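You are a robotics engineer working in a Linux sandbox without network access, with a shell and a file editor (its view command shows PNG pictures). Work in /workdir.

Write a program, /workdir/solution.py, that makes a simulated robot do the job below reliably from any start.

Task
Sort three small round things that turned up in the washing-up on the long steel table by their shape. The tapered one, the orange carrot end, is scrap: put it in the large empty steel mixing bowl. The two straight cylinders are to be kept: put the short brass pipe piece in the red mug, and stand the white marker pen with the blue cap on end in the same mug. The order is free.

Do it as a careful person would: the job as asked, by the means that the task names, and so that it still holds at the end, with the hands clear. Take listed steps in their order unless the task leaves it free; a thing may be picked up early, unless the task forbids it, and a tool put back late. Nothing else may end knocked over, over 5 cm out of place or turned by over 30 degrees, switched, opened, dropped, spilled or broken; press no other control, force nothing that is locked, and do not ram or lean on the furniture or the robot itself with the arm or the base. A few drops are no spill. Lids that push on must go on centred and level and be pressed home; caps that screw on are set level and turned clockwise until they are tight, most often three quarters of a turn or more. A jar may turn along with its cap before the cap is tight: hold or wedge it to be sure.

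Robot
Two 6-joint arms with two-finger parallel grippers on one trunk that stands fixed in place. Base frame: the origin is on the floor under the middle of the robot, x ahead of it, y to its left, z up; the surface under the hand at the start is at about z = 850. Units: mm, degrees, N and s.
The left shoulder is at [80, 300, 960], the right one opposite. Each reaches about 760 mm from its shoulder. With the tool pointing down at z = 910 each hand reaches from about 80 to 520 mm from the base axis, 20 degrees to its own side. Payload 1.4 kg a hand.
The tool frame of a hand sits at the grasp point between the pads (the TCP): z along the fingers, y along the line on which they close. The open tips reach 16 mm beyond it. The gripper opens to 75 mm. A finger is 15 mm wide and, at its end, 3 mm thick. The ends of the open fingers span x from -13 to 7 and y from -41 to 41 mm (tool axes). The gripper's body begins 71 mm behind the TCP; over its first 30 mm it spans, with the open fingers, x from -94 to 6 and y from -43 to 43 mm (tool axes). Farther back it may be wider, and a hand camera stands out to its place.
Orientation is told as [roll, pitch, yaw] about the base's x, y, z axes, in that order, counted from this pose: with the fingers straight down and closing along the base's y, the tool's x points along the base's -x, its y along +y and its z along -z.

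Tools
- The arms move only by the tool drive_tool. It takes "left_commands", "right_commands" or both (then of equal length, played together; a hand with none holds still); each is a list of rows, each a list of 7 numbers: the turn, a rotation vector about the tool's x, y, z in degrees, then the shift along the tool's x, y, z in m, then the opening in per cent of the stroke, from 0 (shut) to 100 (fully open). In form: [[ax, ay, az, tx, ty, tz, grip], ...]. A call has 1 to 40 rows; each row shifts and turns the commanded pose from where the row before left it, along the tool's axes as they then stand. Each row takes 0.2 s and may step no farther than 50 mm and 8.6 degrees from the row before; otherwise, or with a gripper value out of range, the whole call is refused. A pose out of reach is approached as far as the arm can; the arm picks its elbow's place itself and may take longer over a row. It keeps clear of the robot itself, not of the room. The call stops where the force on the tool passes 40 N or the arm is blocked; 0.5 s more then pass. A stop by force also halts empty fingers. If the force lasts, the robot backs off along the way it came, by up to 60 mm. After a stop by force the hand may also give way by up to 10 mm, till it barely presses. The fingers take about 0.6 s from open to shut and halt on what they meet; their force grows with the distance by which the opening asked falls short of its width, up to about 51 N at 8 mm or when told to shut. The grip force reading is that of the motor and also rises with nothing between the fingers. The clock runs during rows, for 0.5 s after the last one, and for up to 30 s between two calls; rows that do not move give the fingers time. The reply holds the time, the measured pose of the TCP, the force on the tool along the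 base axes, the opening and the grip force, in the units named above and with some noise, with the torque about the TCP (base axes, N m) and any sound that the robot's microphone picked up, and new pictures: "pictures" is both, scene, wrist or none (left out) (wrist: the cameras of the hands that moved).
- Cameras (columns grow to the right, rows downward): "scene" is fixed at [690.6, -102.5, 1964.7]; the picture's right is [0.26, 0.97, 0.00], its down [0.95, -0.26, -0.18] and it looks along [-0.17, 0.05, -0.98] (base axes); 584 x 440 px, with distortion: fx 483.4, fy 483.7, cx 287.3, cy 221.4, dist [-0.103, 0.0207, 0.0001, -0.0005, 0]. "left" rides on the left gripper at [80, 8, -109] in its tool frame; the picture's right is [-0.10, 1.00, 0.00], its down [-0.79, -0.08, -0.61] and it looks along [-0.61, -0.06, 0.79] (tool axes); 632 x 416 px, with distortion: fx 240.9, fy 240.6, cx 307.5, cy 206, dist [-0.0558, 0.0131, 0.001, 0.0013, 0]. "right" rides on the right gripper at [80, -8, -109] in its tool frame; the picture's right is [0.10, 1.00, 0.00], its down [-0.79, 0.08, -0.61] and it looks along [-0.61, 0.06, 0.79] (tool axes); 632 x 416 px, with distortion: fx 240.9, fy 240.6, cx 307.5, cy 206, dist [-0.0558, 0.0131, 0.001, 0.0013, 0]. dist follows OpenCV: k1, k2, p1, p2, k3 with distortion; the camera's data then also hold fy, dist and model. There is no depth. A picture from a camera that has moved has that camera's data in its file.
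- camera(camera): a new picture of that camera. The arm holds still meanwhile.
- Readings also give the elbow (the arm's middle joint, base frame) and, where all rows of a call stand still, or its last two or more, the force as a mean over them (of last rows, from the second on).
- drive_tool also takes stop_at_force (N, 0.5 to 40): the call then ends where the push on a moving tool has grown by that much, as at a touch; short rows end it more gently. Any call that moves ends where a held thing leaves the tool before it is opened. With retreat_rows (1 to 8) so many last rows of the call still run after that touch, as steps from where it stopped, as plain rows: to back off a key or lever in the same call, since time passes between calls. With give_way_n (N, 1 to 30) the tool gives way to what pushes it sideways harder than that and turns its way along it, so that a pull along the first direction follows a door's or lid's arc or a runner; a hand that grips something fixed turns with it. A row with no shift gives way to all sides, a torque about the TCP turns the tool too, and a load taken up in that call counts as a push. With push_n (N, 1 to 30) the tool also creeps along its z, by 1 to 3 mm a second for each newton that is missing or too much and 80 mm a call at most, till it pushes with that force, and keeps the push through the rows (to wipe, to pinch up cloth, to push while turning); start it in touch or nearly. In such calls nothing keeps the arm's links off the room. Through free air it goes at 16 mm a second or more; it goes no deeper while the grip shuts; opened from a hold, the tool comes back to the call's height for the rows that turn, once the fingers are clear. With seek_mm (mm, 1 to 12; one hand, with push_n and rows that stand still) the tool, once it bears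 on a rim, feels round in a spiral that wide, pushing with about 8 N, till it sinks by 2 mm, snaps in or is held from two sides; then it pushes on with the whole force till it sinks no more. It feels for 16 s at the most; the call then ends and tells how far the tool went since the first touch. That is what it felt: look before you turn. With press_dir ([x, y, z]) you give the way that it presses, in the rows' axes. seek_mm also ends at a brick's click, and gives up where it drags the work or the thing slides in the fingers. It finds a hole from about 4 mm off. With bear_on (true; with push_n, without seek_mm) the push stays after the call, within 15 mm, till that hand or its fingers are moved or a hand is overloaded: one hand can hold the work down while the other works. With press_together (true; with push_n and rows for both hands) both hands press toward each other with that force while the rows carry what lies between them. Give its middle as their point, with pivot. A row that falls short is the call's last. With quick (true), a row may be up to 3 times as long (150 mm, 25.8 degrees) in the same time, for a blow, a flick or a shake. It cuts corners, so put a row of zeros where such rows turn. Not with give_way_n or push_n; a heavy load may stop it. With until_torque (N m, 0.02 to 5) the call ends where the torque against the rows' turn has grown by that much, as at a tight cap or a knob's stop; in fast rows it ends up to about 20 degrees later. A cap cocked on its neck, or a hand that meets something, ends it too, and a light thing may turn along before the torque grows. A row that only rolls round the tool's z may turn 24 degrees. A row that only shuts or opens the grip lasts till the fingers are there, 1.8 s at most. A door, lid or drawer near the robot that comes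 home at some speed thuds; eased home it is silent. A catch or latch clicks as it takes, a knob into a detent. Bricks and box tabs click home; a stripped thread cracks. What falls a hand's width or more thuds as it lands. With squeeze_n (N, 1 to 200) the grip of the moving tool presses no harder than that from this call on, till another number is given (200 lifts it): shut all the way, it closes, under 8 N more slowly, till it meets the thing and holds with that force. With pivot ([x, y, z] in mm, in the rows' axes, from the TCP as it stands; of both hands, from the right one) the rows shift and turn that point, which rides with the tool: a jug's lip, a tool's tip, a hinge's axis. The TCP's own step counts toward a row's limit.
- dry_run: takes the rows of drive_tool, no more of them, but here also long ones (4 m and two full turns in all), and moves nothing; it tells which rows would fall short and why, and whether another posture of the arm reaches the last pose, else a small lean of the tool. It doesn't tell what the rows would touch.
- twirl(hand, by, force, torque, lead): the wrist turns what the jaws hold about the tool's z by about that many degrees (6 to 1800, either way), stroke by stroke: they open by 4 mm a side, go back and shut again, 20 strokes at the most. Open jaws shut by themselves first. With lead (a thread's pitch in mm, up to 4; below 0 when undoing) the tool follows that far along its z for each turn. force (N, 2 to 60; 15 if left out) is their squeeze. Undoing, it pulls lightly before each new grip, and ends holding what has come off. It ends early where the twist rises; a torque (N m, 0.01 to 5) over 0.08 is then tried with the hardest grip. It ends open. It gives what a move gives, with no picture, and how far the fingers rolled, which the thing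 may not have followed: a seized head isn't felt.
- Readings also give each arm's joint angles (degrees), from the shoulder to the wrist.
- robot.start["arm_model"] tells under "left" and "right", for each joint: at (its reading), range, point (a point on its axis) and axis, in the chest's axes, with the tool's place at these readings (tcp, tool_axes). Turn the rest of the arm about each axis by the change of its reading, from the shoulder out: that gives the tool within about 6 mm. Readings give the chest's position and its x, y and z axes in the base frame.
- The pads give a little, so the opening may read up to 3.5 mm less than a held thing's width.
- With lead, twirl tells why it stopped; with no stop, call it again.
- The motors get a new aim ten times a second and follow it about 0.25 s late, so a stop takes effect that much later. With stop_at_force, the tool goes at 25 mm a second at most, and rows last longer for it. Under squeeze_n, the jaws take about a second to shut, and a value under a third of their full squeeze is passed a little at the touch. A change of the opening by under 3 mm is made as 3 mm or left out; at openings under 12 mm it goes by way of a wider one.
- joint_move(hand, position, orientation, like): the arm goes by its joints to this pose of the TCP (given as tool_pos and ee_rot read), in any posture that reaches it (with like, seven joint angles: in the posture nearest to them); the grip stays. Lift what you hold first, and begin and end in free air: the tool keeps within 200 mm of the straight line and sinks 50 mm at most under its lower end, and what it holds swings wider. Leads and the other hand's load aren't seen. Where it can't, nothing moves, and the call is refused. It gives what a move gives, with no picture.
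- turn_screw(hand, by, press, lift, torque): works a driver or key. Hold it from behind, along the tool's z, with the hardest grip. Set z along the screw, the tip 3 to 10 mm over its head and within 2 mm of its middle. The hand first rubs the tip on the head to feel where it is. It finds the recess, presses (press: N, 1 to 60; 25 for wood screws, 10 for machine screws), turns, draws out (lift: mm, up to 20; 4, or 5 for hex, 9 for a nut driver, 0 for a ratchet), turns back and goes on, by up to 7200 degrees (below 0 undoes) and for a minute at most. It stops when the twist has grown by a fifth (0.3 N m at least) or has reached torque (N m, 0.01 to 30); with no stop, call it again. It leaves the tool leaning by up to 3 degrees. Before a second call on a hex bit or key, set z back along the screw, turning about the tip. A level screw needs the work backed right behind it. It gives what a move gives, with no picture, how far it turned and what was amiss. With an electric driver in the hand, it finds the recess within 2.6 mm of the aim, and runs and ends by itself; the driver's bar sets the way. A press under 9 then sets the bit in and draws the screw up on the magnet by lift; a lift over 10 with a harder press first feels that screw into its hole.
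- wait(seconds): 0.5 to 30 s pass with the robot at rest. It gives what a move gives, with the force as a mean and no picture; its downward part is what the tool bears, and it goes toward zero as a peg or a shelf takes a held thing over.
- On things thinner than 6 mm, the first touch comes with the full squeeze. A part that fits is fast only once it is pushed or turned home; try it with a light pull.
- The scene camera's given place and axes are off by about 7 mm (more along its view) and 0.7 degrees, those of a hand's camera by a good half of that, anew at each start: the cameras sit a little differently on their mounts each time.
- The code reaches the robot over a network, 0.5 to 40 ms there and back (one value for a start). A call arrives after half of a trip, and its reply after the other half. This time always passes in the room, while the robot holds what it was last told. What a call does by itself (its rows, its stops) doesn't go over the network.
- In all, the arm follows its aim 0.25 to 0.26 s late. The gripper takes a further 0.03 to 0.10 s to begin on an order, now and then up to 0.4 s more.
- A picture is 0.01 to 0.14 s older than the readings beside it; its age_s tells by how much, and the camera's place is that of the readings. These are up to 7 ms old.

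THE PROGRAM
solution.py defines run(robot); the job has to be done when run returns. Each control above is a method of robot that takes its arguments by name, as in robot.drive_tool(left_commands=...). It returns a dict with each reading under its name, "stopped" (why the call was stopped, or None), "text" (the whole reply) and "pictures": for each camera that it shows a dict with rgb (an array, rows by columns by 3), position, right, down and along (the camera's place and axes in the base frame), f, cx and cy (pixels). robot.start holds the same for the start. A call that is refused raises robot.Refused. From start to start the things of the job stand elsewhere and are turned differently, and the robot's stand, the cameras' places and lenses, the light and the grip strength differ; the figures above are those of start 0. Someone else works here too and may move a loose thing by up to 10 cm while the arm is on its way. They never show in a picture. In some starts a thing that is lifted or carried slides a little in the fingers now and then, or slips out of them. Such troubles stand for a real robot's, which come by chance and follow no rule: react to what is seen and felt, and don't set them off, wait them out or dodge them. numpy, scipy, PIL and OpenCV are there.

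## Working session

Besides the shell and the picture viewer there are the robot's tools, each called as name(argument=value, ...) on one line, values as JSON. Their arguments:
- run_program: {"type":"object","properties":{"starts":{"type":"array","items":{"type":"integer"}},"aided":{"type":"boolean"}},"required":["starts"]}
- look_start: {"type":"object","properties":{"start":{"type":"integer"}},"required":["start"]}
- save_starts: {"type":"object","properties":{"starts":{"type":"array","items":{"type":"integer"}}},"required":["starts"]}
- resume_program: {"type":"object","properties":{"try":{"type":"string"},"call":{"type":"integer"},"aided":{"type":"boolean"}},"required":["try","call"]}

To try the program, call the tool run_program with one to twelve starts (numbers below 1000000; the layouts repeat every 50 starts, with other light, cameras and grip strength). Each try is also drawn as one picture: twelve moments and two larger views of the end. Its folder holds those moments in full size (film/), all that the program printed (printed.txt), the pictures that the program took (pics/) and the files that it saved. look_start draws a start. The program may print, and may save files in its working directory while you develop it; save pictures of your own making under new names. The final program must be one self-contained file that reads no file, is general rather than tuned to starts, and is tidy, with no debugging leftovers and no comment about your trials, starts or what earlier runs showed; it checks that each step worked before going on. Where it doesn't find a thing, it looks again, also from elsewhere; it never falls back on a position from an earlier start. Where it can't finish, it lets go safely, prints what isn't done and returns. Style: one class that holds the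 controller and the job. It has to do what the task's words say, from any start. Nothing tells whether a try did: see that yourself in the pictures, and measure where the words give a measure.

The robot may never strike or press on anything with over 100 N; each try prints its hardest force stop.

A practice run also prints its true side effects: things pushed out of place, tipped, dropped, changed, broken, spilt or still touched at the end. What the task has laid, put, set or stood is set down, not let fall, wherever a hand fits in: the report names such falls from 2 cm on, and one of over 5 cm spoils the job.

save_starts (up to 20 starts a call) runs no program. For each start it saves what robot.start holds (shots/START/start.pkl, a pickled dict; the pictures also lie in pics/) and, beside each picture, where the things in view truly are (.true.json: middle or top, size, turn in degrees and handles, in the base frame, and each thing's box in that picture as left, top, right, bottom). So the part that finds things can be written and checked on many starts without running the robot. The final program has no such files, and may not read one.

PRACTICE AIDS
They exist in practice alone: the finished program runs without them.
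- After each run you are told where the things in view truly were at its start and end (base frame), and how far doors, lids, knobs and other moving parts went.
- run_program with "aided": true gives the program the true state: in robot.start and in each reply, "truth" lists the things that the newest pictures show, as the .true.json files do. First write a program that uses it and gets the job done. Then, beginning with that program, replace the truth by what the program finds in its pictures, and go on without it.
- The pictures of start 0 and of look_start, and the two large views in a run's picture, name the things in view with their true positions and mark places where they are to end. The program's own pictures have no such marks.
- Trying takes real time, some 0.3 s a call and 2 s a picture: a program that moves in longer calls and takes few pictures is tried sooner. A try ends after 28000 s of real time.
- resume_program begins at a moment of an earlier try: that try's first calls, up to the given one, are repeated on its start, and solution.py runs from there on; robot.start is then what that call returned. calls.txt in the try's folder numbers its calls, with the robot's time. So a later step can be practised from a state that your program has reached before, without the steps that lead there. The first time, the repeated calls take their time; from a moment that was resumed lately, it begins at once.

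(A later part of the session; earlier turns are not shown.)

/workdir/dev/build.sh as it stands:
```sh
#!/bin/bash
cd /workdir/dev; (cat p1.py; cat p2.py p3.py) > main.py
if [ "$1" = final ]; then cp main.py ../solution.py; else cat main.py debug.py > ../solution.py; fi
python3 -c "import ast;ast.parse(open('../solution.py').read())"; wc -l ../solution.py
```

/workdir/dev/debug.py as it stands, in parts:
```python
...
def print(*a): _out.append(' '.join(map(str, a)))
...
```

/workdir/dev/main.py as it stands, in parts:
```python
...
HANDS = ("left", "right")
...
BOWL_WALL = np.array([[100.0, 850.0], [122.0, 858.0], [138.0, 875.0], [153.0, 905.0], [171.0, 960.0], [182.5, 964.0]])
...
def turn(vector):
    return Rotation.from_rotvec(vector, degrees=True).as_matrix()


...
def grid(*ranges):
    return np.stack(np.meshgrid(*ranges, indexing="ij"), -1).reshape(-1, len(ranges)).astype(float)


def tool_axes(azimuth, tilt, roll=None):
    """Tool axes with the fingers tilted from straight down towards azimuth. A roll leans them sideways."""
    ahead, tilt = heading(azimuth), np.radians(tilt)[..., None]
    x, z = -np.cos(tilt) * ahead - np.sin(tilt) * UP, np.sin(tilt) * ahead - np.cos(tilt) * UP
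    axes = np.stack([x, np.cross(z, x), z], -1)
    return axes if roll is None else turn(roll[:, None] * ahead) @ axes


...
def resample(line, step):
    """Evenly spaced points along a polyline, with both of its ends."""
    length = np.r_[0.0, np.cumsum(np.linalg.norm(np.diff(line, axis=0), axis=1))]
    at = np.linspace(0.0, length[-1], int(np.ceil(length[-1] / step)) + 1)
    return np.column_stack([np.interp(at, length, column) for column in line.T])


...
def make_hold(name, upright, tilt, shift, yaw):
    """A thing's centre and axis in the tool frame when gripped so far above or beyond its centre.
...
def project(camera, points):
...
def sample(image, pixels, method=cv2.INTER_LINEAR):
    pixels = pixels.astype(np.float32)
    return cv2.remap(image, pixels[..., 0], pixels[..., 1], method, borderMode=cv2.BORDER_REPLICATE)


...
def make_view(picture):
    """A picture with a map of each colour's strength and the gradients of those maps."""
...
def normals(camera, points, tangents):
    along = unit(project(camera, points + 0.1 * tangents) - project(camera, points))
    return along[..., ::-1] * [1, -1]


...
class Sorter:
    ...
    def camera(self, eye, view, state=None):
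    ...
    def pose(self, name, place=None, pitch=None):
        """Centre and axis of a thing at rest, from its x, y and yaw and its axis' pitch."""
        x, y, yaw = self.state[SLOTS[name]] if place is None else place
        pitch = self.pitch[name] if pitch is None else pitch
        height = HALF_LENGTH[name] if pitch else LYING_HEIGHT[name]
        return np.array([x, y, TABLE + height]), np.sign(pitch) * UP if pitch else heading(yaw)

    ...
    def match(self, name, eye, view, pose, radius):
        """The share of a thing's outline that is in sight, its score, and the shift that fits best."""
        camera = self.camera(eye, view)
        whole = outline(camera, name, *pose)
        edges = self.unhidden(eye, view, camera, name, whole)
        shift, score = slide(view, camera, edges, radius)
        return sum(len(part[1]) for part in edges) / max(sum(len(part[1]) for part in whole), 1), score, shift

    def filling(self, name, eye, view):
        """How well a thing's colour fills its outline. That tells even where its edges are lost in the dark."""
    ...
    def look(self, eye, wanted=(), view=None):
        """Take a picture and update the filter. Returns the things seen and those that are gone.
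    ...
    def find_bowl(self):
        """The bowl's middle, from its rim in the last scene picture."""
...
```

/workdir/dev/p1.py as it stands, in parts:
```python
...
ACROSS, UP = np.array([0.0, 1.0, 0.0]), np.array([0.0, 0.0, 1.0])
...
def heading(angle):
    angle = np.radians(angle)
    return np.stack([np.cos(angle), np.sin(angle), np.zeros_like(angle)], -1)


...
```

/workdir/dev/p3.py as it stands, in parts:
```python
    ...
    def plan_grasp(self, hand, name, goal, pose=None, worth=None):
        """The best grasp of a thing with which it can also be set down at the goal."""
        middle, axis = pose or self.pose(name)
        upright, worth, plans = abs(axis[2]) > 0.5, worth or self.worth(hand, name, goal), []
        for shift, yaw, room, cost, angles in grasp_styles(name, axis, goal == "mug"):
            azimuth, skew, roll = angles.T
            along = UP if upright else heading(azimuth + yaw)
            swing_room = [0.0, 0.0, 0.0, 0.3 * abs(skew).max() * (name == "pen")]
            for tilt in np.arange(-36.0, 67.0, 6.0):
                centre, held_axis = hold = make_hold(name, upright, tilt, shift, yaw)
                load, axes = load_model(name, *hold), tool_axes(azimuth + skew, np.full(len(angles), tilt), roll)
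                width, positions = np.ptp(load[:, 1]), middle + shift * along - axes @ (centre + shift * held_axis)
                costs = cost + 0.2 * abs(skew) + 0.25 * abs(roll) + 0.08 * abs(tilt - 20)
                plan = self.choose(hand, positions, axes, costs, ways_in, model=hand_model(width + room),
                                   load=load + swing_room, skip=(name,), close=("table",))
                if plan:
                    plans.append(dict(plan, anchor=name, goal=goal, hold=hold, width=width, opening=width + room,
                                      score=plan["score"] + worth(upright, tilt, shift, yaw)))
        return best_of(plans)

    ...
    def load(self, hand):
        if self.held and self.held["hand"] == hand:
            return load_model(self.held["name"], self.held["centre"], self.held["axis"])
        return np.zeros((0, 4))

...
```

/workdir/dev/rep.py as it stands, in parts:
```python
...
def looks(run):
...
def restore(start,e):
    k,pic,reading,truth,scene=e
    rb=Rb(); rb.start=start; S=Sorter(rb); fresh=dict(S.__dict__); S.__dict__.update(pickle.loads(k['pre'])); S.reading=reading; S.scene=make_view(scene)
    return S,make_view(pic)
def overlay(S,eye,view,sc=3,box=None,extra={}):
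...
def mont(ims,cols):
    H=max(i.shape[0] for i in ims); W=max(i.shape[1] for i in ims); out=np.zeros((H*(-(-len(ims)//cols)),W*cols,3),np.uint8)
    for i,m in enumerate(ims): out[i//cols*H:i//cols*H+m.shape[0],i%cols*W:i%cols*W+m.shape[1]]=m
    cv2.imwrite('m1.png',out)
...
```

View /workdir/dev/m1.png

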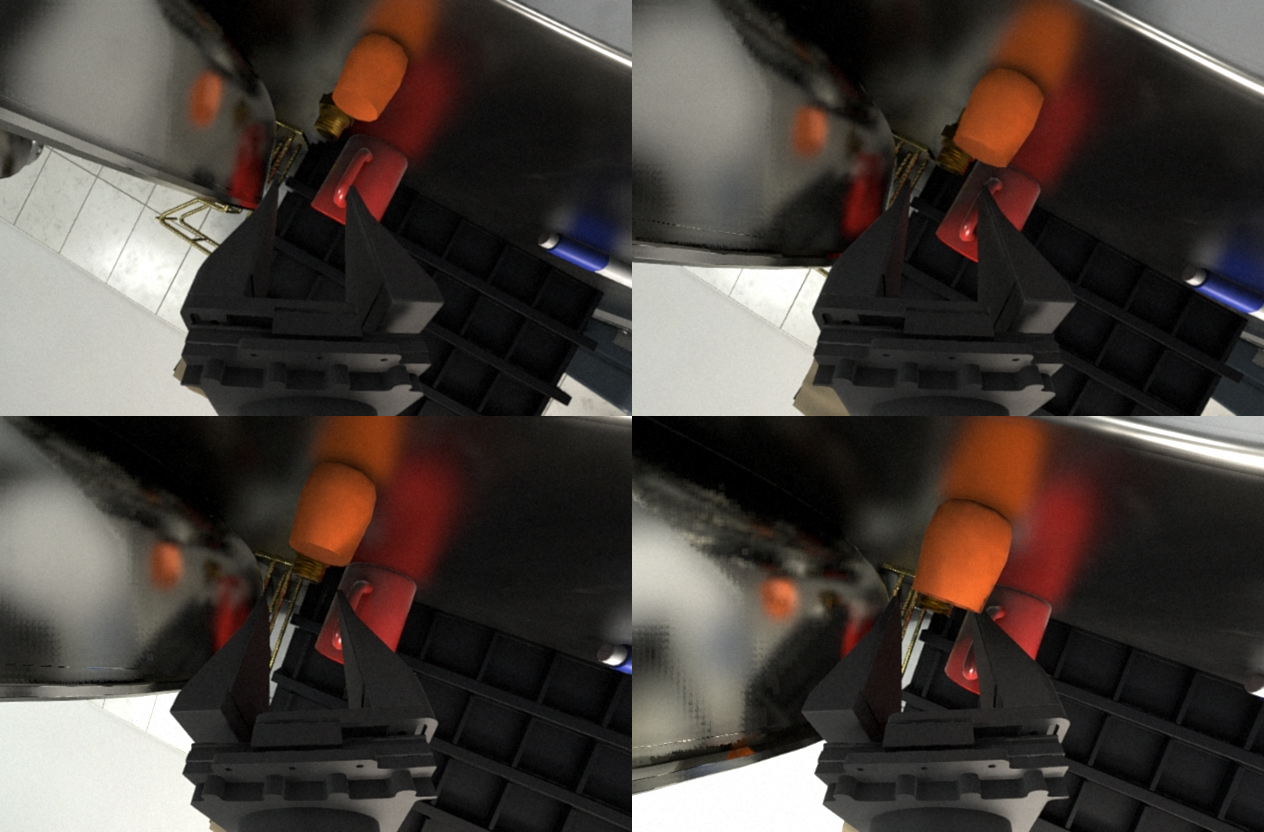

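```bash
cd /workdir/dev; cat > /tmp/g.py <<'E'
import numpy as np, main as M
for tilt in (42.,54.):
  for roll in (0.,8.,16.,24.):
    centre,ax=M.make_hold('pipe',True,tilt,15.5,0.)
    axes=M.tool_axes(np.array([0.]),np.array([tilt]),np.array([roll]))[0]
    pos=np.array([0,0,870.])+15.5*M.UP-axes@(centre+15.5*ax)
    out=[]
    for side in (1,-1):
        line=np.vstack([M.resample(M.FINGER_FRONT,1.),M.resample(M.FINGER_BACK,1.)])
        pts=np.column_stack([line[:,0],np.full(len(line),side*10.5/np.cos(np.radians(roll))),line[:,1]])@axes.T+pos
        near=pts[np.abs(pts[:,0])<4]
        out.append(890-near[:,2].min())
    print(tilt,roll,np.round(out,1))
E
PYTHONPATH=.:$PYTHONPATH python3 /tmp/g.py; sed -n 66,73p ../runs/021_start50/calls.txt
```

```text
42.0 0.0 [13.4 13.4]
42.0 8.0 [11.8 14.8]
42.0 16.0 [10. 16.]
42.0 24.0 [ 7.9 17.3]
54.0 0.0 [13.1 13.1]
54.0 8.0 [11.5 14.5]
54.0 16.0 [ 9.7 15.7]
54.0 24.0 [ 7.6 17. ]
66 167.5 s drive_tool
67 176.6 s drive_tool
68 184.9 s drive_tool
69 185.7 s joint_move
70 185.7 s camera
71 189.3 s drive_tool
72 198.2 s drive_tool
73 199.5 s drive_tool
```

```bash
cd /workdir/dev; cp p3.py p3.v5; cp p2.py p2.v5; cp p1.py p1.v5; cat > /tmp/e.py <<'E'
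s=open('p3.py').read()
old="""            along = UP if upright else heading(azimuth + yaw)
"""
new="""            spot = middle + ((shift - 0.12 * abs(roll[:, None])) * UP if upright else shift * heading(azimuth + yaw))
"""
assert old in s; s=s.replace(old,new)
old="np.ptp(load[:, 1]), middle + shift * along - axes @"
assert old in s; s=s.replace(old,"np.ptp(load[:, 1]), spot - axes @")
open('p3.py','w').write(s)
E
python3 /tmp/e.py; ./build.sh
```

```text
1667 ../solution.py
```

resume_program(try="021_start50", call=69, aided=true)

```text
start 50: the program ran to its end; ended at 1319 s after 263 calls; force stops 0; side effects: none; picture: runs/022_start50/film.png
truly, at the start (base frame, mm): carrot end middle [496.0, -54.0, 867.0], turned 44.0 degrees; large mixing bowl middle [558.0, -275.0, 908.0], turned -90.0 degrees; brass nipple middle [524.0, 16.0, 870.0], turned -145.0 degrees; mug middle [628.0, -21.0, 896.0], turned -164.0 degrees; marker pen middle [593.0, 231.0, 859.0], turned -76.0 degrees; stemmed glass middle [715.0, -455.0, 918.0], turned -90.0 degrees; brass stand middle [762.0, -195.0, 970.0], turned -82.0 degrees; teaspoon middle [815.0, -341.0, 971.0], turned -86.0 degrees; table spoon middle [820.0, -305.0, 1000.0], turned -110.0 degrees; long tongs middle [494.0, -627.0, 863.0], turned -77.0 degrees; serving spoon middle [687.0, -549.0, 1004.0], turned 99.0 degrees; table fork middle [820.0, -316.0, 986.0], turned -96.0 degrees; serving spoon middle [650.0, -572.0, 993.0], turned 136.0 degrees; tongs arm middle [543.0, -640.0, 860.0], turned to -0.0 degrees (shut 0.0, open 14.0); table fork middle [811.0, -352.0, 1004.0], turned -68.0 degrees; table spoon middle [827.0, -348.0, 959.0], turned -65.0 degrees
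truly, at the end (base frame, mm): carrot end middle [596.0, -246.0, 870.0], turned -48.0 degrees; large mixing bowl middle [558.0, -275.0, 908.0], turned -90.0 degrees; brass nipple middle [547.0, -68.0, 870.0], turned -146.0 degrees; mug middle [627.0, -27.0, 896.0], turned -164.0 degrees; marker pen middle [628.0, -27.0, 922.0], turned -29.0 degrees; griddle turner middle [573.0, -645.0, 996.0], turned -75.0 degrees; serving spoon middle [634.0, -607.0, 1000.0], turned 119.0 degrees; serving spoon middle [650.0, -572.0, 993.0], turned 136.0 degrees; serving spoon middle [658.0, -634.0, 997.0], turned 92.0 degrees; serving spoon middle [687.0, -549.0, 1004.0], turned 99.0 degrees; long tongs middle [494.0, -627.0, 863.0], turned -77.0 degrees; serving spoon middle [699.0, -575.0, 983.0], turned 75.0 degrees; tongs arm middle [543.0, -640.0, 860.0], turned to -0.0 degrees (shut 0.0, open 14.0); serving spoon middle [685.0, -657.0, 1000.0], turned -66.0 degrees; serving spoon middle [722.0, -644.0, 996.0], turned -10.0 degrees; tall steel pot middle [691.0, -599.0, 950.0], turned -90.0 degrees
truly, parts that move: tongs arm turns from 0 (shut) to 14 (open) degrees: -0 at the start, -0 to -0 on the way, -0 at the end; sanitiser spray trigger turns from 0 (shut) to 20 (open) degrees: -0 at the start, -0 to -0 on the way, -0 at the end
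['Setback: the pipe is not where it was', 'Setback: the pipe is not where it was', 'Setback: the pipe is not where it was', 'Setback: the pipe is not where it was', 'Setback: the pipe has moved', 'Setback: no way found to take what is left', 'Setback: no way found to take what is left', 'Setback: no way found to take what is left', 'Setback: no way found to take what is left', 'Setback: no way found to take what is left', 'Setback: no way found to take what is left', 'Setback: no way found to take what is left', 'Setback: no way found to take what is left', 'Setback: no way found to take what is left', 'Setback: no way found to take what is left', 'Setback: no way found to take what is left', 'Setback: no way found to take what is left', 'Setback: no way found to take what is left', 'Setback: no way found to take what is left', 'Setback: no way found to take what is left', 'Setback: no way found to take what is left', 'Setback: no way found to take what is left', 'Setback: no way found to take what is left', 'Setback: no way found to take what is left', 'Setback: no way found to take what is left', 'Setback: no way found to take what is left', 'Not done: the pipe is not in the mug.']
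```

```bash
cd /workdir/runs/022_start50; grep -n "" out.txt | cut -c1-230 | sed -n 1,135p
```

```text
1:[0] t=186 look scene gone=[] mug[9.1 5.8] (0.1s)
2:    mug masses {} true [-97.3 -50.7 -26. ]
3:[0] t=186 look scene gone=[] carrot[11.1  4.2] mug[9.3 5.2] pen[6.2 3.1] pipe[9.7 4.9] (0.5s)
4:[1] t=186 look scene gone=[] carrot[11.   3.9] mug[9.4 4.9] pen[6.2 2.9] pipe[9.7 4.6] (0.4s)
5:    mug masses {} true [-97.3 -50.7 -26. ]
6:[1] t=186 look scene gone=[] carrot[11.   3.6] mug[9.4 4.6] pen[6.2 2.7] pipe[9.7 4.3] (0.7s)
7:[2] opening right 35 -> 35.1 f=0.0
8:[4] opening right 75 -> 75.0 f=0.1
9:mount right [ 2.6 -4.   1. ]
10:    route right n=44 clear=[ 65.  43.  35.  39.  46.  74. 110. 135. 117.  92.  74.] (0.4s)
11:[8] t=202 look right gone=['pipe'] carrot[5.5 0.7] mug[4.6 2.2] pen[2. 0.] (1.0s)
12:    route right n=46 clear=[ 57.  73.  87. 105. 120.  82.  43.  52.  52.  77.  72.  72.] (0.4s)
13:[12] opening left 35 -> 35.1 f=0.0
14:[14] opening left 75 -> 75.0 f=0.0
15:mount left [-0.6  3.4  1.2]
16:    route left n=53 clear=[ 64.  58.  89. 132. 172. 184. 161. 143. 130. 126. 111.] (0.5s)
17:[18] t=231 look left gone=[] carrot[3.9 0.6] mug[3.  2.4] pipe[3.  1.8] (1.0s)
18:    route left n=54 clear=[102. 129. 138. 151. 167. 175. 134. 100.  66.  67.  70.] (0.5s)
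19:[22] t=245 look scene gone=[] carrot[3.9 0.6] mug[3.  2.2] pen[-0.   0.1] pipe[3.  1.7] (0.3s)
20:    mug masses {} true [-97.3 -50.7 -26. ]
21:[22] t=245 look scene gone=[] carrot[3.9 0.5] mug[3.  2.1] pen[-0.1  0. ] pipe[3.  1.6] (0.6s)
22:[22] PLAN (0.9s)
23:[23] opening left 43 -> 42.9 f=0.1
24:[23] APPROACH left pipe->mug sc=-8.7 p=[545.7 -62.1 888.9] az=-6 tilt=51 way=[-33.9  16.6  52.9] q=[-36.  42.  82.   4.   5. -41.] op=42.6 yaw=0.0 stroke=None
25:    route left n=43 clear=[ 67.  53.  75. 110. 151. 152. 142. 133. 101.  62.  47.] (0.5s)
26:[27] t=260 look left gone=[] carrot[3.6 1.4] mug[3.  2.4] pipe[3.1 1.6] (1.0s)
27:[31] t=265 look left gone=[] carrot[3.5 1.8] mug[3.1 2.7] pipe[3.2 1.8] (0.9s)
28:[34] t=269 look left gone=[] carrot[3.6 2.1] mug[3.  3.1] (0.7s)
29:[35] t=269 look scene gone=[] mug[3.  2.9] pen[-0.1  1. ] (0.2s)
30:Setback: the pipe is not where it was
31:    route left n=42 clear=[ 37.  54.  95. 127. 130. 141. 150. 108.  72.  50.  68.] (0.4s)
32:[43] t=286 look scene gone=[] carrot[3.7 1.9] mug[3.  2.8] pen[-0.2  1. ] pipe[3.1 1.9] (0.3s)
33:    mug masses {} true [-97.3 -50.7 -26. ]
34:[43] t=286 look scene gone=[] carrot[3.8 1.8] mug[3.  2.8] pen[-0.3  0.9] pipe[3.1 1.9] (0.5s)
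35:[43] PLAN (1.0s)
36:[44] opening left 43 -> 42.9 f=0.0
37:[44] APPROACH left pipe->mug sc=-6.9 p=[545.8 -61.8 888.9] az=-6 tilt=51 way=[-33.9  16.6  52.9] q=[-35.  42.  83.   3.   4. -41.] op=42.6 yaw=0.0 stroke=None
38:    route left n=44 clear=[ 66.  53.  82. 120. 163. 165. 149. 136. 115.  74.  48.] (0.4s)
39:[48] t=301 look left gone=[] carrot[3.6 1.8] mug[3.  2.9] pipe[3.3 1.8] (0.8s)
40:[51] t=304 look left gone=[] carrot[3.6 1.8] mug[3.2 2.8] (0.6s)
41:[52] t=304 look scene gone=[] mug[3.2 2.7] pen[-0.   0.9] (0.2s)
42:Setback: the pipe is not where it was
43:    route left n=43 clear=[ 37.  57.  98. 140. 153. 159. 173. 131.  94.  65.  63.] (0.3s)
44:[58] t=319 look scene gone=[] carrot[3.7 1.6] mug[3.2 2.6] pen[-0.1  0.8] pipe[3.4 1.7] (0.3s)
45:    mug masses {} true [-97.3 -50.7 -26. ]
46:[58] t=319 look scene gone=[] carrot[3.8 1.5] mug[3.2 2.5] pen[-0.1  0.8] pipe[3.4 1.6] (0.6s)
47:[58] PLAN (1.2s)
48:[59] opening left 43 -> 42.9 f=0.0
49:[59] APPROACH left pipe->mug sc=-3.2 p=[545.4 -62.3 888.4] az=-6 tilt=56 way=[-28.9  11.9  57. ] q=[-37.  40.  89.  -6.   9. -41.] op=42.6 yaw=0.0 stroke=None
50:    route left n=43 clear=[ 66.  52.  89. 126. 164. 155. 144. 139. 105.  63.  41.] (0.4s)
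51:[63] t=334 look left gone=[] carrot[3.5 1.5] mug[3.3 2.5] pipe[3.5 1.4] (0.8s)
52:[67] t=339 look left gone=[] carrot[3.5 1.5] mug[3.5 2.6] pipe[3.7 1.3] (0.9s)
53:[70] t=342 look left gone=[] carrot[3.7 1.4] mug[3.5 2.7] (1.0s)
54:[71] t=342 look scene gone=[] mug[3.4 2.5] pen[0.1 0.8] (0.3s)
55:Setback: the pipe is not where it was
56:    route left n=43 clear=[ 30.  45.  84. 117. 136. 155. 170. 137.  95.  60.  58.] (0.4s)
57:[79] t=360 look scene gone=[] carrot[3.8 1.2] mug[3.4 2.4] pen[0.1 0.7] pipe[3.6 1.3] (0.3s)
58:    mug masses {} true [-97.3 -50.7 -26. ]
59:[79] t=360 look scene gone=[] carrot[3.9 1.1] mug[3.4 2.3] pen[0.  0.7] pipe[3.6 1.3] (0.6s)
60:[79] PLAN (1.2s)
61:[80] opening left 43 -> 42.9 f=0.2
62:[80] APPROACH left pipe->mug sc=0.9 p=[545.6 -62.6 888.4] az=-6 tilt=56 way=[-28.9  11.9  57. ] q=[-37.  40.  89.  -6.   9. -41.] op=42.6 yaw=0.0 stroke=None
63:    route left n=45 clear=[ 67.  58.  94. 128. 166. 163. 146. 131. 119.  77.  48.  18.] (0.4s)
64:[84] t=376 look left gone=[] carrot[3.7 1.3] mug[3.5 2.3] pipe[3.9 1.2] (0.9s)
65:[87] t=379 look left gone=[] carrot[3.6 1.3] mug[3.5 2.4] pipe[3.9 1.1] (0.8s)
66:[90] t=383 look left gone=[] carrot[3.7 1.2] mug[3.5 2.3] (0.8s)
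67:[91] t=383 look scene gone=[] mug[3.5 2.2] pen[0.3 0.6] (0.3s)
68:Setback: the pipe is not where it was
69:    route left n=43 clear=[ 30.  50.  90. 127. 134. 144. 161. 118.  82.  53.  58.] (0.4s)
70:[99] t=400 look scene gone=[] carrot[3.8 1. ] mug[3.5 2.1] pen[0.2 0.6] pipe[3.8 1. ] (0.3s)
71:    mug masses {} true [-97.3 -50.7 -26. ]
72:[99] t=400 look scene gone=[] carrot[3.9 0.9] mug[3.5 2. ] pen[0.1 0.5] pipe[3.8 1.1] (0.6s)
73:[99] PLAN (1.4s)
74:[100] opening left 43 -> 42.9 f=0.0
75:[100] APPROACH left pipe->mug sc=-0.5 p=[546.9 -62.3 888.9] az=-12 tilt=51 way=[-31.9  20.   52.9] q=[-34.  42.  82.   4.  -1. -36.] op=42.6 yaw=0.0 stroke=None
76:    route left n=41 clear=[ 66.  47.  80. 118. 162. 148. 139. 124.  88.  51.  27.] (0.4s)
77:[104] t=415 look left gone=[] carrot[3.8 0.7] mug[3.4 2. ] pipe[3.9 0.6] (1.0s)
78:[108] t=420 look left gone=[] carrot[3.7 0.6] mug[3.5 1.7] pipe[4.1 0.5] (0.9s)
79:[111] t=424 look left gone=[] carrot[4.1 0.7] mug[3.6 1.8] pipe(LYING)[237.3 -96.5] (1.0s)
80:Setback: the pipe has moved
81:    route left n=43 clear=[ 36.  63. 105. 148. 158. 170. 187. 155. 111.  69.  61.] (0.4s)
82:[119] t=441 look scene gone=[] carrot[4.2 0.7] mug[3.6 1.8] pen[0.2 0.3] pipe(LYING)[237.3 -96.5] (0.3s)
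83:    mug masses {} true [-97.3 -50.7 -26. ]
84:[119] t=441 look scene gone=[] carrot[4.2 0.6] mug[3.7 1.7] pen[0.2 0.3] pipe(LYING)[237.3 -96.5] (0.4s)
85:[119] PLAN (2.6s)
86:[120] opening right 54 -> 54.0 f=0.1
87:[120] APPROACH right carrot->bowl sc=37.9 p=[499.2 -52.7 872.7] az=-216 tilt=-24 way=[-14.5  10.6  62.5] q=[  41.   49.   67.   61.  -23. -101.] op=53.574020683499924 yaw=-0.0 stroke=None
88:    route right n=82 clear=[ 68.  46.  49.  72.  96.  85. 108.  88.  74.  45.  39.] (0.6s)
89:[125] t=466 look right gone=[] carrot[ 4.5 -0.2] pen[0.  0.5] (0.5s)
90:[128] t=469 look right gone=[] carrot[ 4.9 -0.6] (0.4s)
91:[131] t=473 look right gone=[] carrot[ 5.1 -0.5] (0.5s)
92:    settle tol=1.5 n=0 bias=[ 0.  -0.4 -0.3] miss=[-0.7 -0.5 -0.5] rot=[-0. -0.  0.]
93:  -> True
94:[132] opening right 0 -> 32.1 f=8.1
95:[136] t=480 look right gone=[] mug[4.7 0.4] | held c=[-0.1  0.   4.2] ax=[ 40.9  -0.2 -91.3] op=32.1 err=[4.8 0.4 1.2] true=[530. -56. 913.] (0.4s)
96:[136] APPROACH right bowl-> sc=22.4 p=[ 611.6 -267.1  874. ] az=6 tilt=48 way=[  0.   0. 125.] q=[ 2. 37. 91.  7.  2.  1.] op=None yaw=0.0 stroke=None
97:    route right n=60 clear=[22. 40. 45. 37. 34. 37. 39. 34. 57. 62.] (0.6s)
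98:[140] t=495 look right gone=[] | held c=[-1.2  0.1  5.8] ax=[ 40.7   0.1 -91.3] op=32.1 err=[ 6.8  0.3 -1.1] true=[ 611. -267.  995.] (0.3s)
99:  -> False
100:[141] APPROACH right bowl-> sc=19.3 p=[ 635.  -205.8  874.3] az=12 tilt=48 way=[  0.   0. 125.] q=[ 8. 43. 80. 11.  3.  1.] op=None yaw=0.0 stroke=None
101:    route right n=10 clear=[39. 37. 35. 37. 39. 41. 43. 44. 39. 36.] (0.3s)
102:[145] t=502 look right gone=[] | held c=[-1.   0.1  5.3] ax=[ 40.7  -0.  -91.4] op=32.1 err=[ 6.3  2.7 -0.9] true=[ 633. -208.  999.] (0.3s)
103:  -> False
104:[146] APPROACH right bowl-> sc=20.7 p=[ 602.9 -302.   875.8] az=-36 tilt=42 way=[  0.   0. 125.] q=[  5.  43.  74.  30. -26.  36.] op=None yaw=0.0 stroke=None
105:    route right n=26 clear=[38. 44. 52. 52. 49. 46. 45. 45. 53. 61. 57. 54. 51.] (0.4s)
106:[150] t=511 look right gone=[] | held c=[-0.2 -0.   4.4] ax=[ 41.   -0.1 -91.2] op=32.1 err=[ 5.   2.4 -0.2] true=[ 601. -306.  998.] (0.3s)
107:  -> False
108:[151] APPROACH right bowl-> sc=18.4 p=[ 613.4 -171.3  874. ] az=54 tilt=48 way=[  0.   0. 125.] q=[  5.  48.  70.  28.  34. -34.] op=None yaw=0.0 stroke=None
109:    route right n=46 clear=[20. 31. 42. 44. 37. 39. 42. 45. 49. 51. 47. 45.] (0.6s)
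110:[156] t=526 look right gone=['pen'] | held c=[ 0.7 -0.1  3. ] ax=[ 40.7  -0.3 -91.3] op=32.1 err=[ 5.6  0.1 -0.1] true=[ 609. -170.  994.] (0.4s)
111:[162] t=532 look right gone=[] | held c=[-1.1  0.2  5.5] ax=[ 40.6  -0.  -91.4] op=32.1 err=[ 6.   3.4 -2.1] true=[ 611. -170.  924.] (0.3s)
112:  -> False
113:[163] APPROACH right bowl-> sc=17.0 p=[ 608.7 -239.9  874.1] az=42 tilt=48 way=[  0.   0. 125.] q=[ -1.  42.  80.  21.  30. -28.] op=None yaw=0.0 stroke=None
114:    route right n=15 clear=[43. 40. 36. 33. 34. 34. 35. 36. 37. 37. 53. 61. 57. 54. 51.] (0.3s)
115:[170] t=543 look right gone=['pen'] | held c=[-1.1  0.1  5.3] ax=[ 40.7   0.  -91.4] op=32.1 err=[ 6.7  4.4 -1.2] true=[ 606. -240.  998.] (0.3s)
116:[176] t=549 look right gone=['pen'] | held c=[-1.   0.   5.3] ax=[ 40.7   0.1 -91.4] op=32.1 err=[ 6.4  4.8 -2.4] true=[ 605. -241.  924.] (0.3s)
117:  -> True
118:[182] opening right 48 -> 48.0 f=0.1
119:    route right n=76 clear=[48. 71. 74. 68. 60. 54. 56. 45. 49. 49. 46.] (0.5s)
120:[193] t=583 look scene gone=[] carrot(LYING)[ 6.8 -0. ] mug[5.  1.5] pen[1.1 1. ] pipe(LYING)[237.8 -95.3] (0.3s)
121:    mug masses {} true [-97.3 -51.7 -26. ]
122:[193] t=583 look scene gone=[] carrot(LYING)[ 6.6 -0.3] mug[4.9 1.6] pen[1.1 0.8] pipe(LYING)[237.9 -95.3] (0.5s)
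123:Setback: no way found to take what is left
124:[194] t=583 look scene gone=[] carrot(LYING)[ 6.5 -0.4] mug[4.9 1.6] pen[1.2 0.7] pipe(LYING)[237.9 -95.3] (0.3s)
125:    mug masses {} true [-97.3 -51.7 -26. ]
126:[194] t=583 look scene gone=[] carrot(LYING)[ 6.4 -0.5] mug[4.9 1.6] pen[1.2 0.6] pipe(LYING)[237.9 -95.3] (0.4s)
127:Setback: no way found to take what is left
128:[195] t=583 look scene gone=[] carrot(LYING)[ 6.4 -0.5] mug[4.9 1.6] pen[1.2 0.6] pipe(LYING)[237.9 -95.3] (0.3s)
129:    mug masses {} true [-97.3 -51.7 -26. ]
130:[195] t=583 look scene gone=[] carrot(LYING)[ 6.4 -0.6] mug[4.9 1.6] pen[1.2 0.5] pipe(LYING)[237.8 -95.4] (0.5s)
131:Setback: no way found to take what is left
132:[196] t=583 look scene gone=[] carrot(LYING)[ 6.4 -0.7] mug[4.9 1.6] pen[1.2 0.4] pipe(LYING)[237.8 -95.4] (0.2s)
133:    mug masses {} true [-97.3 -51.7 -26. ]
134:[196] t=583 look scene gone=[] carrot(LYING)[ 6.4 -0.7] mug[4.9 1.6] pen[1.2 0.4] pipe(LYING)[237.8 -95.4] (0.4s)
135:Setback: no way found to take what is left
```

```bash
cd /workdir/dev; cat rep.py; cat tb.py; ls ../runs/022_start50/pics | grep png | tr '\n' ' '
```

```text
import pickle,sys,numpy as np
exec(open('main.py').read())
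np.set_printoptions(precision=1,suppress=True,linewidth=200)
class Rb: pass
def looks(run):
    L=pickle.load(open(f'../runs/{run}/log.pkl','rb')); n=-1; out={}; scene=None
    for name,k,r in L:
        if name=='look': out[n]=(k,pic.get(k['eye']),reading,truth,scene); continue
        n+=1
        if 'left_tool_pos' in r: reading=r
        if r.get('pictures'):
            pic=r['pictures']; truth={t['name']:t for t in r.get('truth') or []}; scene=pic.get('scene',scene)
    return L[0][2],out
def restore(start,e):
    k,pic,reading,truth,scene=e
    rb=Rb(); rb.start=start; S=Sorter(rb); fresh=dict(S.__dict__); S.__dict__.update(pickle.loads(k['pre'])); S.reading=reading; S.scene=make_view(scene)
    return S,make_view(pic)
def overlay(S,eye,view,sc=3,box=None,extra={}):
    im=cv2.resize(view['rgb'].clip(0,255).astype(np.uint8)[...,::-1],None,fx=sc,fy=sc,interpolation=cv2.INTER_CUBIC); cam=S.camera(eye,view)
    poses={n:S.pose(n) for n in S.pitch}
    poses.update(extra)
    if S.held and S.held['hand']==eye:
        m=S.mount[eye]; n=S.held['name']
        for col,pts,o in S.unhidden(eye,view,m,n,outline(m,n,S.held['centre'],S.held['axis'])):
            for u in project(m,pts): cv2.circle(im,tuple(((u+.5)*sc).astype(int)),1,(0,0,255),-1)
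    for n,p in poses.items():
        for col,pts,o in S.unhidden(eye,view,cam,n,outline(cam,n,*p)):
            for u in project(cam,pts): cv2.circle(im,tuple(((u+.5)*sc).astype(int)),1,(0,255,0),-1)
    if box is not None: x,y,w,h=[int(v*sc) for v in box]; im=im[max(y,0):max(y,0)+h,max(x,0):max(x,0)+w]
    return im
def mont(ims,cols):
    H=max(i.shape[0] for i in ims); W=max(i.shape[1] for i in ims); out=np.zeros((H*(-(-len(ims)//cols)),W*cols,3),np.uint8)
    for i,m in enumerate(ims): out[i//cols*H:i//cols*H+m.shape[0],i%cols*W:i%cols*W+m.shape[1]]=m
    cv2.imwrite('m1.png',out)
if __name__=='__main__':
    ims=[]; cache_={}
    for a in sys.argv[1:]:
        if '_' in a: run=a; start,E=looks(run); continue
        S,view=restore(start,E[int(a)]); k=E[int(a)][0]; r=S.look(k['eye'],k['wanted'],view); print(a,r,S.held and {x:S.held.get(x) for x in('centre','axis','support')})
        if k['eye']=='scene':
            u=project(S.camera('scene',view),S.pose('mug')[0] if 'mug' in S.pitch else np.array([S.front+100,50,850.])); im=overlay(S,'scene',view,4,(u[0]-70,u[1]-60,140,120))
        else: im=overlay(S,k['eye'],view,1.2,(140,60,330,350))
        cv2.putText(im,a,(5,20),0,.7,(0,255,255),2); ims.append(im)
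    mont(ims,3)
import pickle,glob,numpy as np,sys
np.set_printoptions(precision=0,suppress=True,linewidth=200)
for f in sorted(glob.glob('../runs/*/log.pkl')):
    if f.split('/')[2][:3]<sys.argv[1]: continue
    L=[e for e in pickle.load(open(f,'rb')) if e[0]!='look']; last={}
    for n,(name,k,r) in enumerate(L):
        if 'left_tool_pos' in r: rd=r
        for t in r.get('truth') or []:
            nm=t['name']; c=np.array(t['centre'],float)
            if nm in ('large mixing bowl','mug'):
                if nm in last and np.linalg.norm(c-last[nm][0])>3.5: print(f.split('/')[2],last[nm][1],n,nm,last[nm][0],c,'L',np.array(rd['left_tool_pos']),'R',np.array(rd['right_tool_pos']))
                last[nm]=(c,n)
090_scene.png 091_scene.png 093_right.png 095_right.png 099_right.png 105_left.png 107_left.png 111_left.png 116_scene.png 122_left.png 126_left.png 129_left.png 130_scene.png 139_scene.png 144_left.png 148_left.png 149_scene.png 155_scene.png 160_left.png 165_left.png 168_left.png 169_scene.png 177_scene.png 182_left.png 186_left.png 189_left.png 190_scene.png 198_scene.png 203_left.png 207_left.png 211_left.png 219_scene.png 226_right.png 229_right.png 232_right.png 237_right.png 242_right.png 243_scene.png 247_right.png 248_scene.png 252_right.png 253_scene.png 258_right.png 259_scene.png 264_right.png 265_scene.png 272_right.png 273_scene.png 278_right.png 279_scene.png 296_scene.png 297_scene.png 298_scene.png 299_scene.png 300_scene.png 301_scene.png 302_scene.png 303_scene.png 304_scene.png 305_scene.png 310_left.png 313_left.png 316_left.png 322_left.png 325_right.png 330_left.png 331_right.png 337_left.png 338_right.png 343_right.png 355_scene.png 356_scene.png 357_scene.png 358_scene.png 359_scene.png 360_scene.png 361_scene.png 362_scene.png 363_scene.png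 364_scene.png 365_scene.png 366_scene.png 367_scene.png 
```

```bash
cd /workdir/dev; cat > /tmp/r.py <<'E'
import sys; sys.argv=['x']
exec(open('rep.py').read().split("if __name__")[0])
start,E=looks('022_start50')
ims=[]
for a in (34,111):
    S,view=restore(start,E[a]); k=E[a][0]; r=S.look(k['eye'],k['wanted'],view); print(a,r,S.pose('pipe'),S.front)
    ims.append(overlay(S,k['eye'],view,1.0))
S,view=restore(start,E[119]); k=E[119][0]; r=S.look(k['eye'],k['wanted'],view); print(r,S.pose('pipe'), S.match('pipe','scene',view,S.pose('pipe'),3.0), S.filling('pipe','scene',view))
u=project(S.camera('scene',view),S.pose('pipe')[0]); ims.append(overlay(S,'scene',view,3,(u[0]-100,u[1]-110,210,138)))
L=[e for e in pickle.load(open('../runs/022_start50/log.pkl','rb')) if e[0]!='look']
for n in range(137,180):
    p=(L[n][2].get('pictures') or {}).get('scene')
    if p:
        S.scene=make_view(p); print(n,S.find_bowl())
        if n==146: ims.append(p['rgb'][...,::-1].copy())
mont(ims,2)
E
python3 /tmp/r.py
```

```text
34 ({'mug', 'carrot'}, set()) (array([550.2, -65. , 870. ]), array([0., 0., 1.])) 450.76052648885013
111 ({'mug', 'pipe', 'carrot'}, set()) (array([ 784.3, -163.5,  863.5]), array([ 0.5, -0.9,  0. ])) 450.5938534171424
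({'mug', 'pipe', 'pen', 'carrot'}, set()) (array([ 784.3, -163.5,  863.5]), array([ 0.5, -0.9,  0. ])) (1.0, np.float64(0.17860210535145504), array([0., 3.])) 0.9386
141 [ 591. -215.]
146 [ 564. -274.]
151 [ 583. -206.]
157 [ 587. -208.]
163 [ 564. -271.]
171 [ 570. -265.]
177 [ 570. -265.]
```

View /workdir/dev/m1.png

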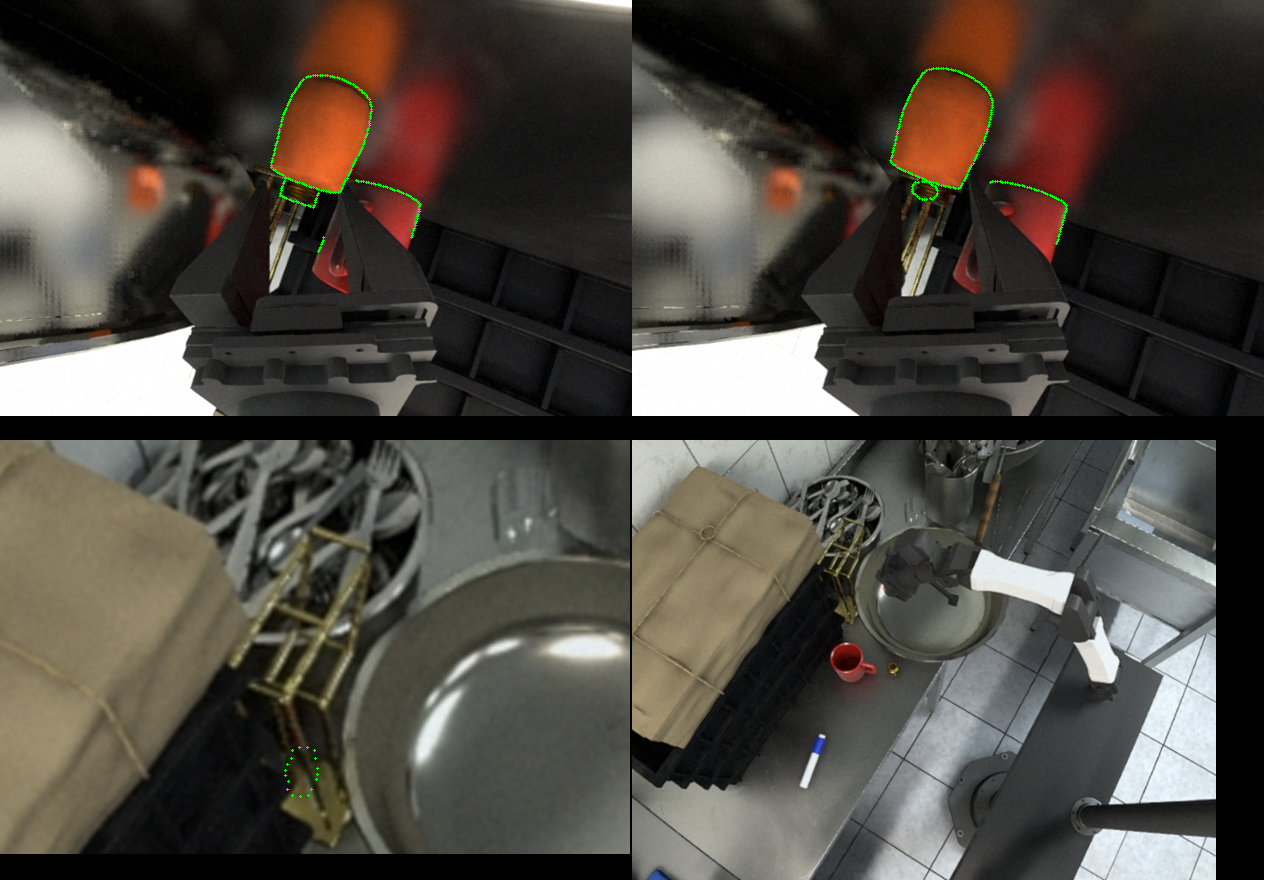

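```bash
cd /workdir/dev; ls -d ../runs/*/ | wc -l; cat > /tmp/b.py <<'E'
import pickle,glob,numpy as np,sys
exec(open('main.py').read())
np.set_printoptions(precision=2,suppress=True,linewidth=200)
def find(view,mode):
    camera, circle = view['camera'], heading(np.arange(0.0, 360.0, 5.0))
    middle, rim = np.array([600.0, 0.0, BOWL_WALL[-1, 1]]), BOWL_WALL[-1, 0] * circle
    for k,offsets in enumerate((grid(np.arange(-180, 181, 5), np.arange(-480, 481, 5), [0]), grid(np.arange(-6, 7), np.arange(-6, 7), [0]))):
        pixels = project(camera, (middle + offsets)[:, None] + rim)
        outward = normals(camera, middle + rim, np.cross(UP, circle))
        g=sample(view["slopes"]["dark"], pixels)
        fall = np.abs((g * outward).sum(-1)); tang=np.abs((g*outward[:,::-1]*[1,-1]).sum(-1))
        if mode==0: s=(fall / (fall + 5)).mean(1)
        else:
            f=np.maximum(fall-mode*tang,0); s=(f/(f+3)).mean(1)
        b=np.argmax(s)
        if k==0: margin=s[b]/s[np.linalg.norm(offsets-offsets[b],axis=1)>25].max()
        middle = middle + offsets[b]
    return middle[:2],margin
res=[]
for f in sorted(glob.glob('../runs/*/log.pkl')):
    run=f.split('/')[2]
    if run[:3] not in ('018','021','022','017','016'): continue
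    L=[e for e in pickle.load(open(f,'rb')) if e[0]!='look']; ref=None;cnt=0
    for n,(name,k,r) in enumerate(L):
        if 'right_tool_pos' in r: rd=r
        p=(r.get('pictures') or {}).get('scene'); T={t['name']:t for t in r.get('truth') or []}
        if p is None or 'large mixing bowl' not in T: continue
        c=np.array(T['large mixing bowl']['centre'][:2],float)
        over=min(np.linalg.norm(np.array(rd[h+'_tool_pos'][:2])-c) for h in HANDS)<150
        if not over and ref is not None: continue
        v=make_view(p); out=[find(v,m) for m in (0,2,4)]
        if ref is None: ref=[o[0] for o in out]; print(run,'ref err',[(o[0]-c) for o in out],np.array([o[1] for o in out]),flush=True)
        else: res.append([np.linalg.norm(o[0]-q) for o,q in zip(out,ref)]+[o[1] for o in out])
res=np.array(res); print(len(res)); print('wrong',(res[:,:3]>20).sum(0),'max',res[:,:3].max(0),'p90',np.percentile(res[:,:3],90,axis=0)); print('margin min',res[:,3:].min(0),'med',np.median(res[:,3:],0))
E
python3 /tmp/b.py 2>&1 | cut -c1-170 | tail -45
```

```text
72
016_start20 ref err [array([ 11., -14.]), array([ 11., -14.]), array([ 10., -14.])] [1.4  1.82 2.12]
016_start21 ref err [array([21., -8.]), array([ 5., -9.]), array([ 4., -9.])] [1.17 1.44 1.67]
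016_start22 ref err [array([-6.,  2.]), array([-6.,  1.]), array([-6.,  2.])] [1.16 1.46 1.66]
016_start23 ref err [array([ 0., 11.]), array([ 1., 11.]), array([-1., 11.])] [1.32 1.62 1.84]
016_start25 ref err [array([20., -1.]), array([23., -6.]), array([23., -6.])] [1.04 1.27 1.49]
016_start26 ref err [array([-2.,  5.]), array([3., 8.]), array([3., 9.])] [1.21 1.43 1.79]
017_start0 ref err [array([ 9., -1.]), array([ 9., -2.]), array([ 8., -2.])] [1.17 1.59 1.83]
017_start1 ref err [array([  1., -10.]), array([  1., -10.]), array([  1., -10.])] [1.36 1.77 2.15]
017_start12 ref err [array([-3.,  6.]), array([-3.,  7.]), array([-3.,  7.])] [1.37 1.85 2.48]
017_start2 ref err [array([-7., -8.]), array([-7., -8.]), array([-7., -7.])] [1.23 1.4  1.66]
017_start24 ref err [array([1., 3.]), array([2., 4.]), array([0., 4.])] [1.33 1.71 2.05]
017_start27 ref err [array([6., 1.]), array([7., 1.]), array([7., 1.])] [1.14 1.48 1.93]
017_start28 ref err [array([ 2., -4.]), array([ 2., -4.]), array([ 3., -3.])] [1.29 1.86 2.35]
017_start29 ref err [array([ 3., -7.]), array([ 4., -7.]), array([ 3., -7.])] [1.15 1.46 1.65]
018_start0 ref err [array([ 9., -1.]), array([ 9., -2.]), array([ 8., -2.])] [1.17 1.59 1.83]
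018_start24 ref err [array([1., 3.]), array([2., 4.]), array([0., 4.])] [1.33 1.71 2.05]
018_start27 ref err [array([6., 1.]), array([7., 1.]), array([7., 1.])] [1.14 1.48 1.93]
018_start53 ref err [array([ 7., 16.]), array([ 7., 16.]), array([ 7., 16.])] [1.12 1.28 1.45]
018_start55 ref err [array([  6., -12.]), array([  7., -10.]), array([  5., -11.])] [1.19 1.66 1.88]
018_start58 ref err [array([2., 4.]), array([2., 5.]), array([2., 5.])] [1.27 1.77 2.19]
018_start60 ref err [array([ 1., -2.]), array([ 2., -2.]), array([ 1., -1.])] [1.26 1.63 2.04]
018_start61 ref err [array([-10., -14.]), array([-10., -14.]), array([ -9., -13.])] [1.24 1.61 1.98]
021_start50 ref err [array([11.,  7.]), array([12.,  8.]), array([11.,  7.])] [1.17 1.39 1.56]
021_start51 ref err [array([-8.,  1.]), array([-8.,  2.]), array([-8.,  2.])] [1.5  1.86 2.33]
021_start52 ref err [array([34., -2.]), array([20., -5.]), array([32.,  0.])] [1.14 1.17 1.37]
021_start54 ref err [array([-15., -19.]), array([-15., -19.]), array([-15., -20.])] [1.17 1.43 1.76]
021_start56 ref err [array([1., 2.]), array([3., 1.]), array([3., 1.])] [1.27 1.76 2.19]
021_start57 ref err [array([-10.,   9.]), array([-10.,   9.]), array([-10.,   8.])] [1.33 1.73 2.01]
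021_start66 ref err [array([-4., -2.]), array([-3., -2.]), array([-4., -3.])] [1.08 1.38 1.66]
021_start70 ref err [array([4., 8.]), array([3., 7.]), array([3., 7.])] [1.19 1.69 2.09]
021_start76 ref err [array([31.,  4.]), array([10.,  0.]), array([10.,  0.])] [1.05 1.11 1.26]
021_start77 ref err [array([-1.,  2.]), array([-1.,  1.]), array([-1.,  2.])] [1.23 1.75 2.15]
022_start50 ref err [array([11.,  6.]), array([12., 14.]), array([12., 14.])] [1.15 1.53 1.68]
79
wrong [3 0 0] max [96.21 18.03 18.25] p90 [10.3   9.09  7.86]
margin min [1.01 1.15 1.28] med [1.18 1.47 1.73]
```

```bash
cd /workdir/dev; cat > /tmp/b0.py <<'E'
import pickle,glob,numpy as np,sys
exec(open('main.py').read())
out=[]
for f in sorted(glob.glob('../runs/*/log.pkl')):
    run=f.split('/')[2]
    if run[:3] not in ('014','015','016','017','018','021','022'): continue
    A=pickle.load(open(f,'rb')); looks=[e for e in A if e[0]=='look']
    if not looks: continue
    st=pickle.loads(looks[min(len(looks)-1,8)][1]['pre'])['state']; err=st[48:54]
    L=[e for e in A if e[0]!='look']; k0=0
    for n,(name,k,r) in enumerate(L):
        if 'right_tool_pos' in r: rd=r
        p=(r.get('pictures') or {}).get('scene'); T={t['name']:t for t in r.get('truth') or []}
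        if p is None or 'large mixing bowl' not in T: continue
        c=np.array(T['large mixing bowl']['centre'][:2],float)
        over=n>0 and min(np.linalg.norm(np.array(rd[h+'_tool_pos'][:2])-c) for h in HANDS)<200
        if not over:
            k0+=1
            if k0>2: continue
        v=make_view(p); g=v['camera']
        out.append(dict(run=run,n=n,over=over,c=c,slope=v['slopes']['dark'],rgb=p['rgb'],cam=dict(g,position=g['position']+err[:3],axes=turn(err[3:])@g['axes'])))
pickle.dump(out,open('/tmp/bowls.pkl','wb')); print(len(out),sum(o['over'] for o in out))
E
python3 /tmp/b0.py; cat > /tmp/b1.py <<'E'
import pickle,numpy as np
exec(open('main.py').read())
np.set_printoptions(precision=2,suppress=True,linewidth=200)
D=pickle.load(open('/tmp/bowls.pkl','rb'))
def find(d,mode,radii,c0):
    camera, circle = d['cam'], heading(np.arange(0.0, 360.0, 5.0))
    middle = np.array([*np.round(d['c']/5)*5, 964.])
    for k,offsets in enumerate((grid(np.arange(-100, 101, 5), np.arange(-100, 101, 5), [0]), grid(np.arange(-6, 7), np.arange(-6, 7), [0]))):
        s=0
        for r in radii:
            rim=r*circle
            pixels = project(camera, (middle + offsets)[:, None] + rim)
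            outward = normals(camera, middle + rim, np.cross(UP, circle))
            g=sample(d['slope'], pixels)
            fall = np.abs((g * outward).sum(-1)); tang=np.abs((g*outward[:,::-1]*[1,-1]).sum(-1))
            f=np.maximum(fall-mode*tang,0); s=s+(f/(f+c0)).mean(1)
        b=np.argmax(s)
        if k==0: margin=s[b]/s[np.linalg.norm(offsets-offsets[b],axis=1)>25].max()
        middle = middle + offsets[b]
    return np.r_[middle[:2]-d['c'],margin]
for mode,radii,c0 in ((0,[182.5],5),(4,[182.5],3),(4,[180],3),(4,[185],3),(4,[187.5],3),(4,[177],3),(4,[179,187],3),(4,[179,183,187],3),(6,[179,187],3),(4,[179,187],8),(4,[176,188],3)):
    R=np.array([find(d,mode,radii,c0) for d in D]); e=np.linalg.norm(R[:,:2],axis=1)
    print(mode,radii,c0,'mean',R[:,:2].mean(0),'p50/90/max',np.percentile(e,[50,90,100]),'>15:',(e>15).sum(),'margin min/p10/med',np.percentile(R[:,2],[0,10,50]),flush=True)
E
python3 /tmp/b1.py
```

```text
216 126
0 [182.5] 5 mean [2.14 2.03] p50/90/max [ 4.12  9.92 73.39] >15: 7 margin min/p10/med [1.   1.06 1.24]
4 [182.5] 3 mean [1.17 1.12] p50/90/max [ 4.12  8.94 13.45] >15: 0 margin min/p10/med [1.29 1.48 1.87]
4 [180] 3 mean [2.69 3.11] p50/90/max [ 5.39 16.82 24.04] >15: 34 margin min/p10/med [1.06 1.29 1.66]
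4 [185] 3 mean [2.62 1.48] p50/90/max [ 6.4 11.4 15.3] >15: 2 margin min/p10/med [1.33 1.54 1.83]
4 [187.5] 3 mean [4.77 1.27] p50/90/max [ 8.   11.87 22.83] >15: 4 margin min/p10/med [1.28 1.48 1.78]
4 [177] 3 mean [5.64 5.44] p50/90/max [11.11 22.08 27.46] >15: 84 margin min/p10/med [1.   1.12 1.38]
4 [179, 187] 3 mean [4.19 1.95] p50/90/max [ 7.21 11.18 16.64] >15: 5 margin min/p10/med [1.16 1.39 1.64]
4 [179, 183, 187] 3 mean [2.2  2.25] p50/90/max [ 5.83 10.02 17.  ] >15: 2 margin min/p10/med [1.24 1.39 1.69]
6 [179, 187] 3 mean [3.9  2.22] p50/90/max [ 7.25 11.11 16.64] >15: 2 margin min/p10/med [1.25 1.51 1.84]
4 [179, 187] 8 mean [4.64 2.04] p50/90/max [ 7.81 11.18 17.2 ] >15: 6 margin min/p10/med [1.2  1.47 1.76]
4 [176, 188] 3 mean [3.46 2.87] p50/90/max [ 8.94 12.37 20.59] >15: 2 margin min/p10/med [1.13 1.31 1.57]
```

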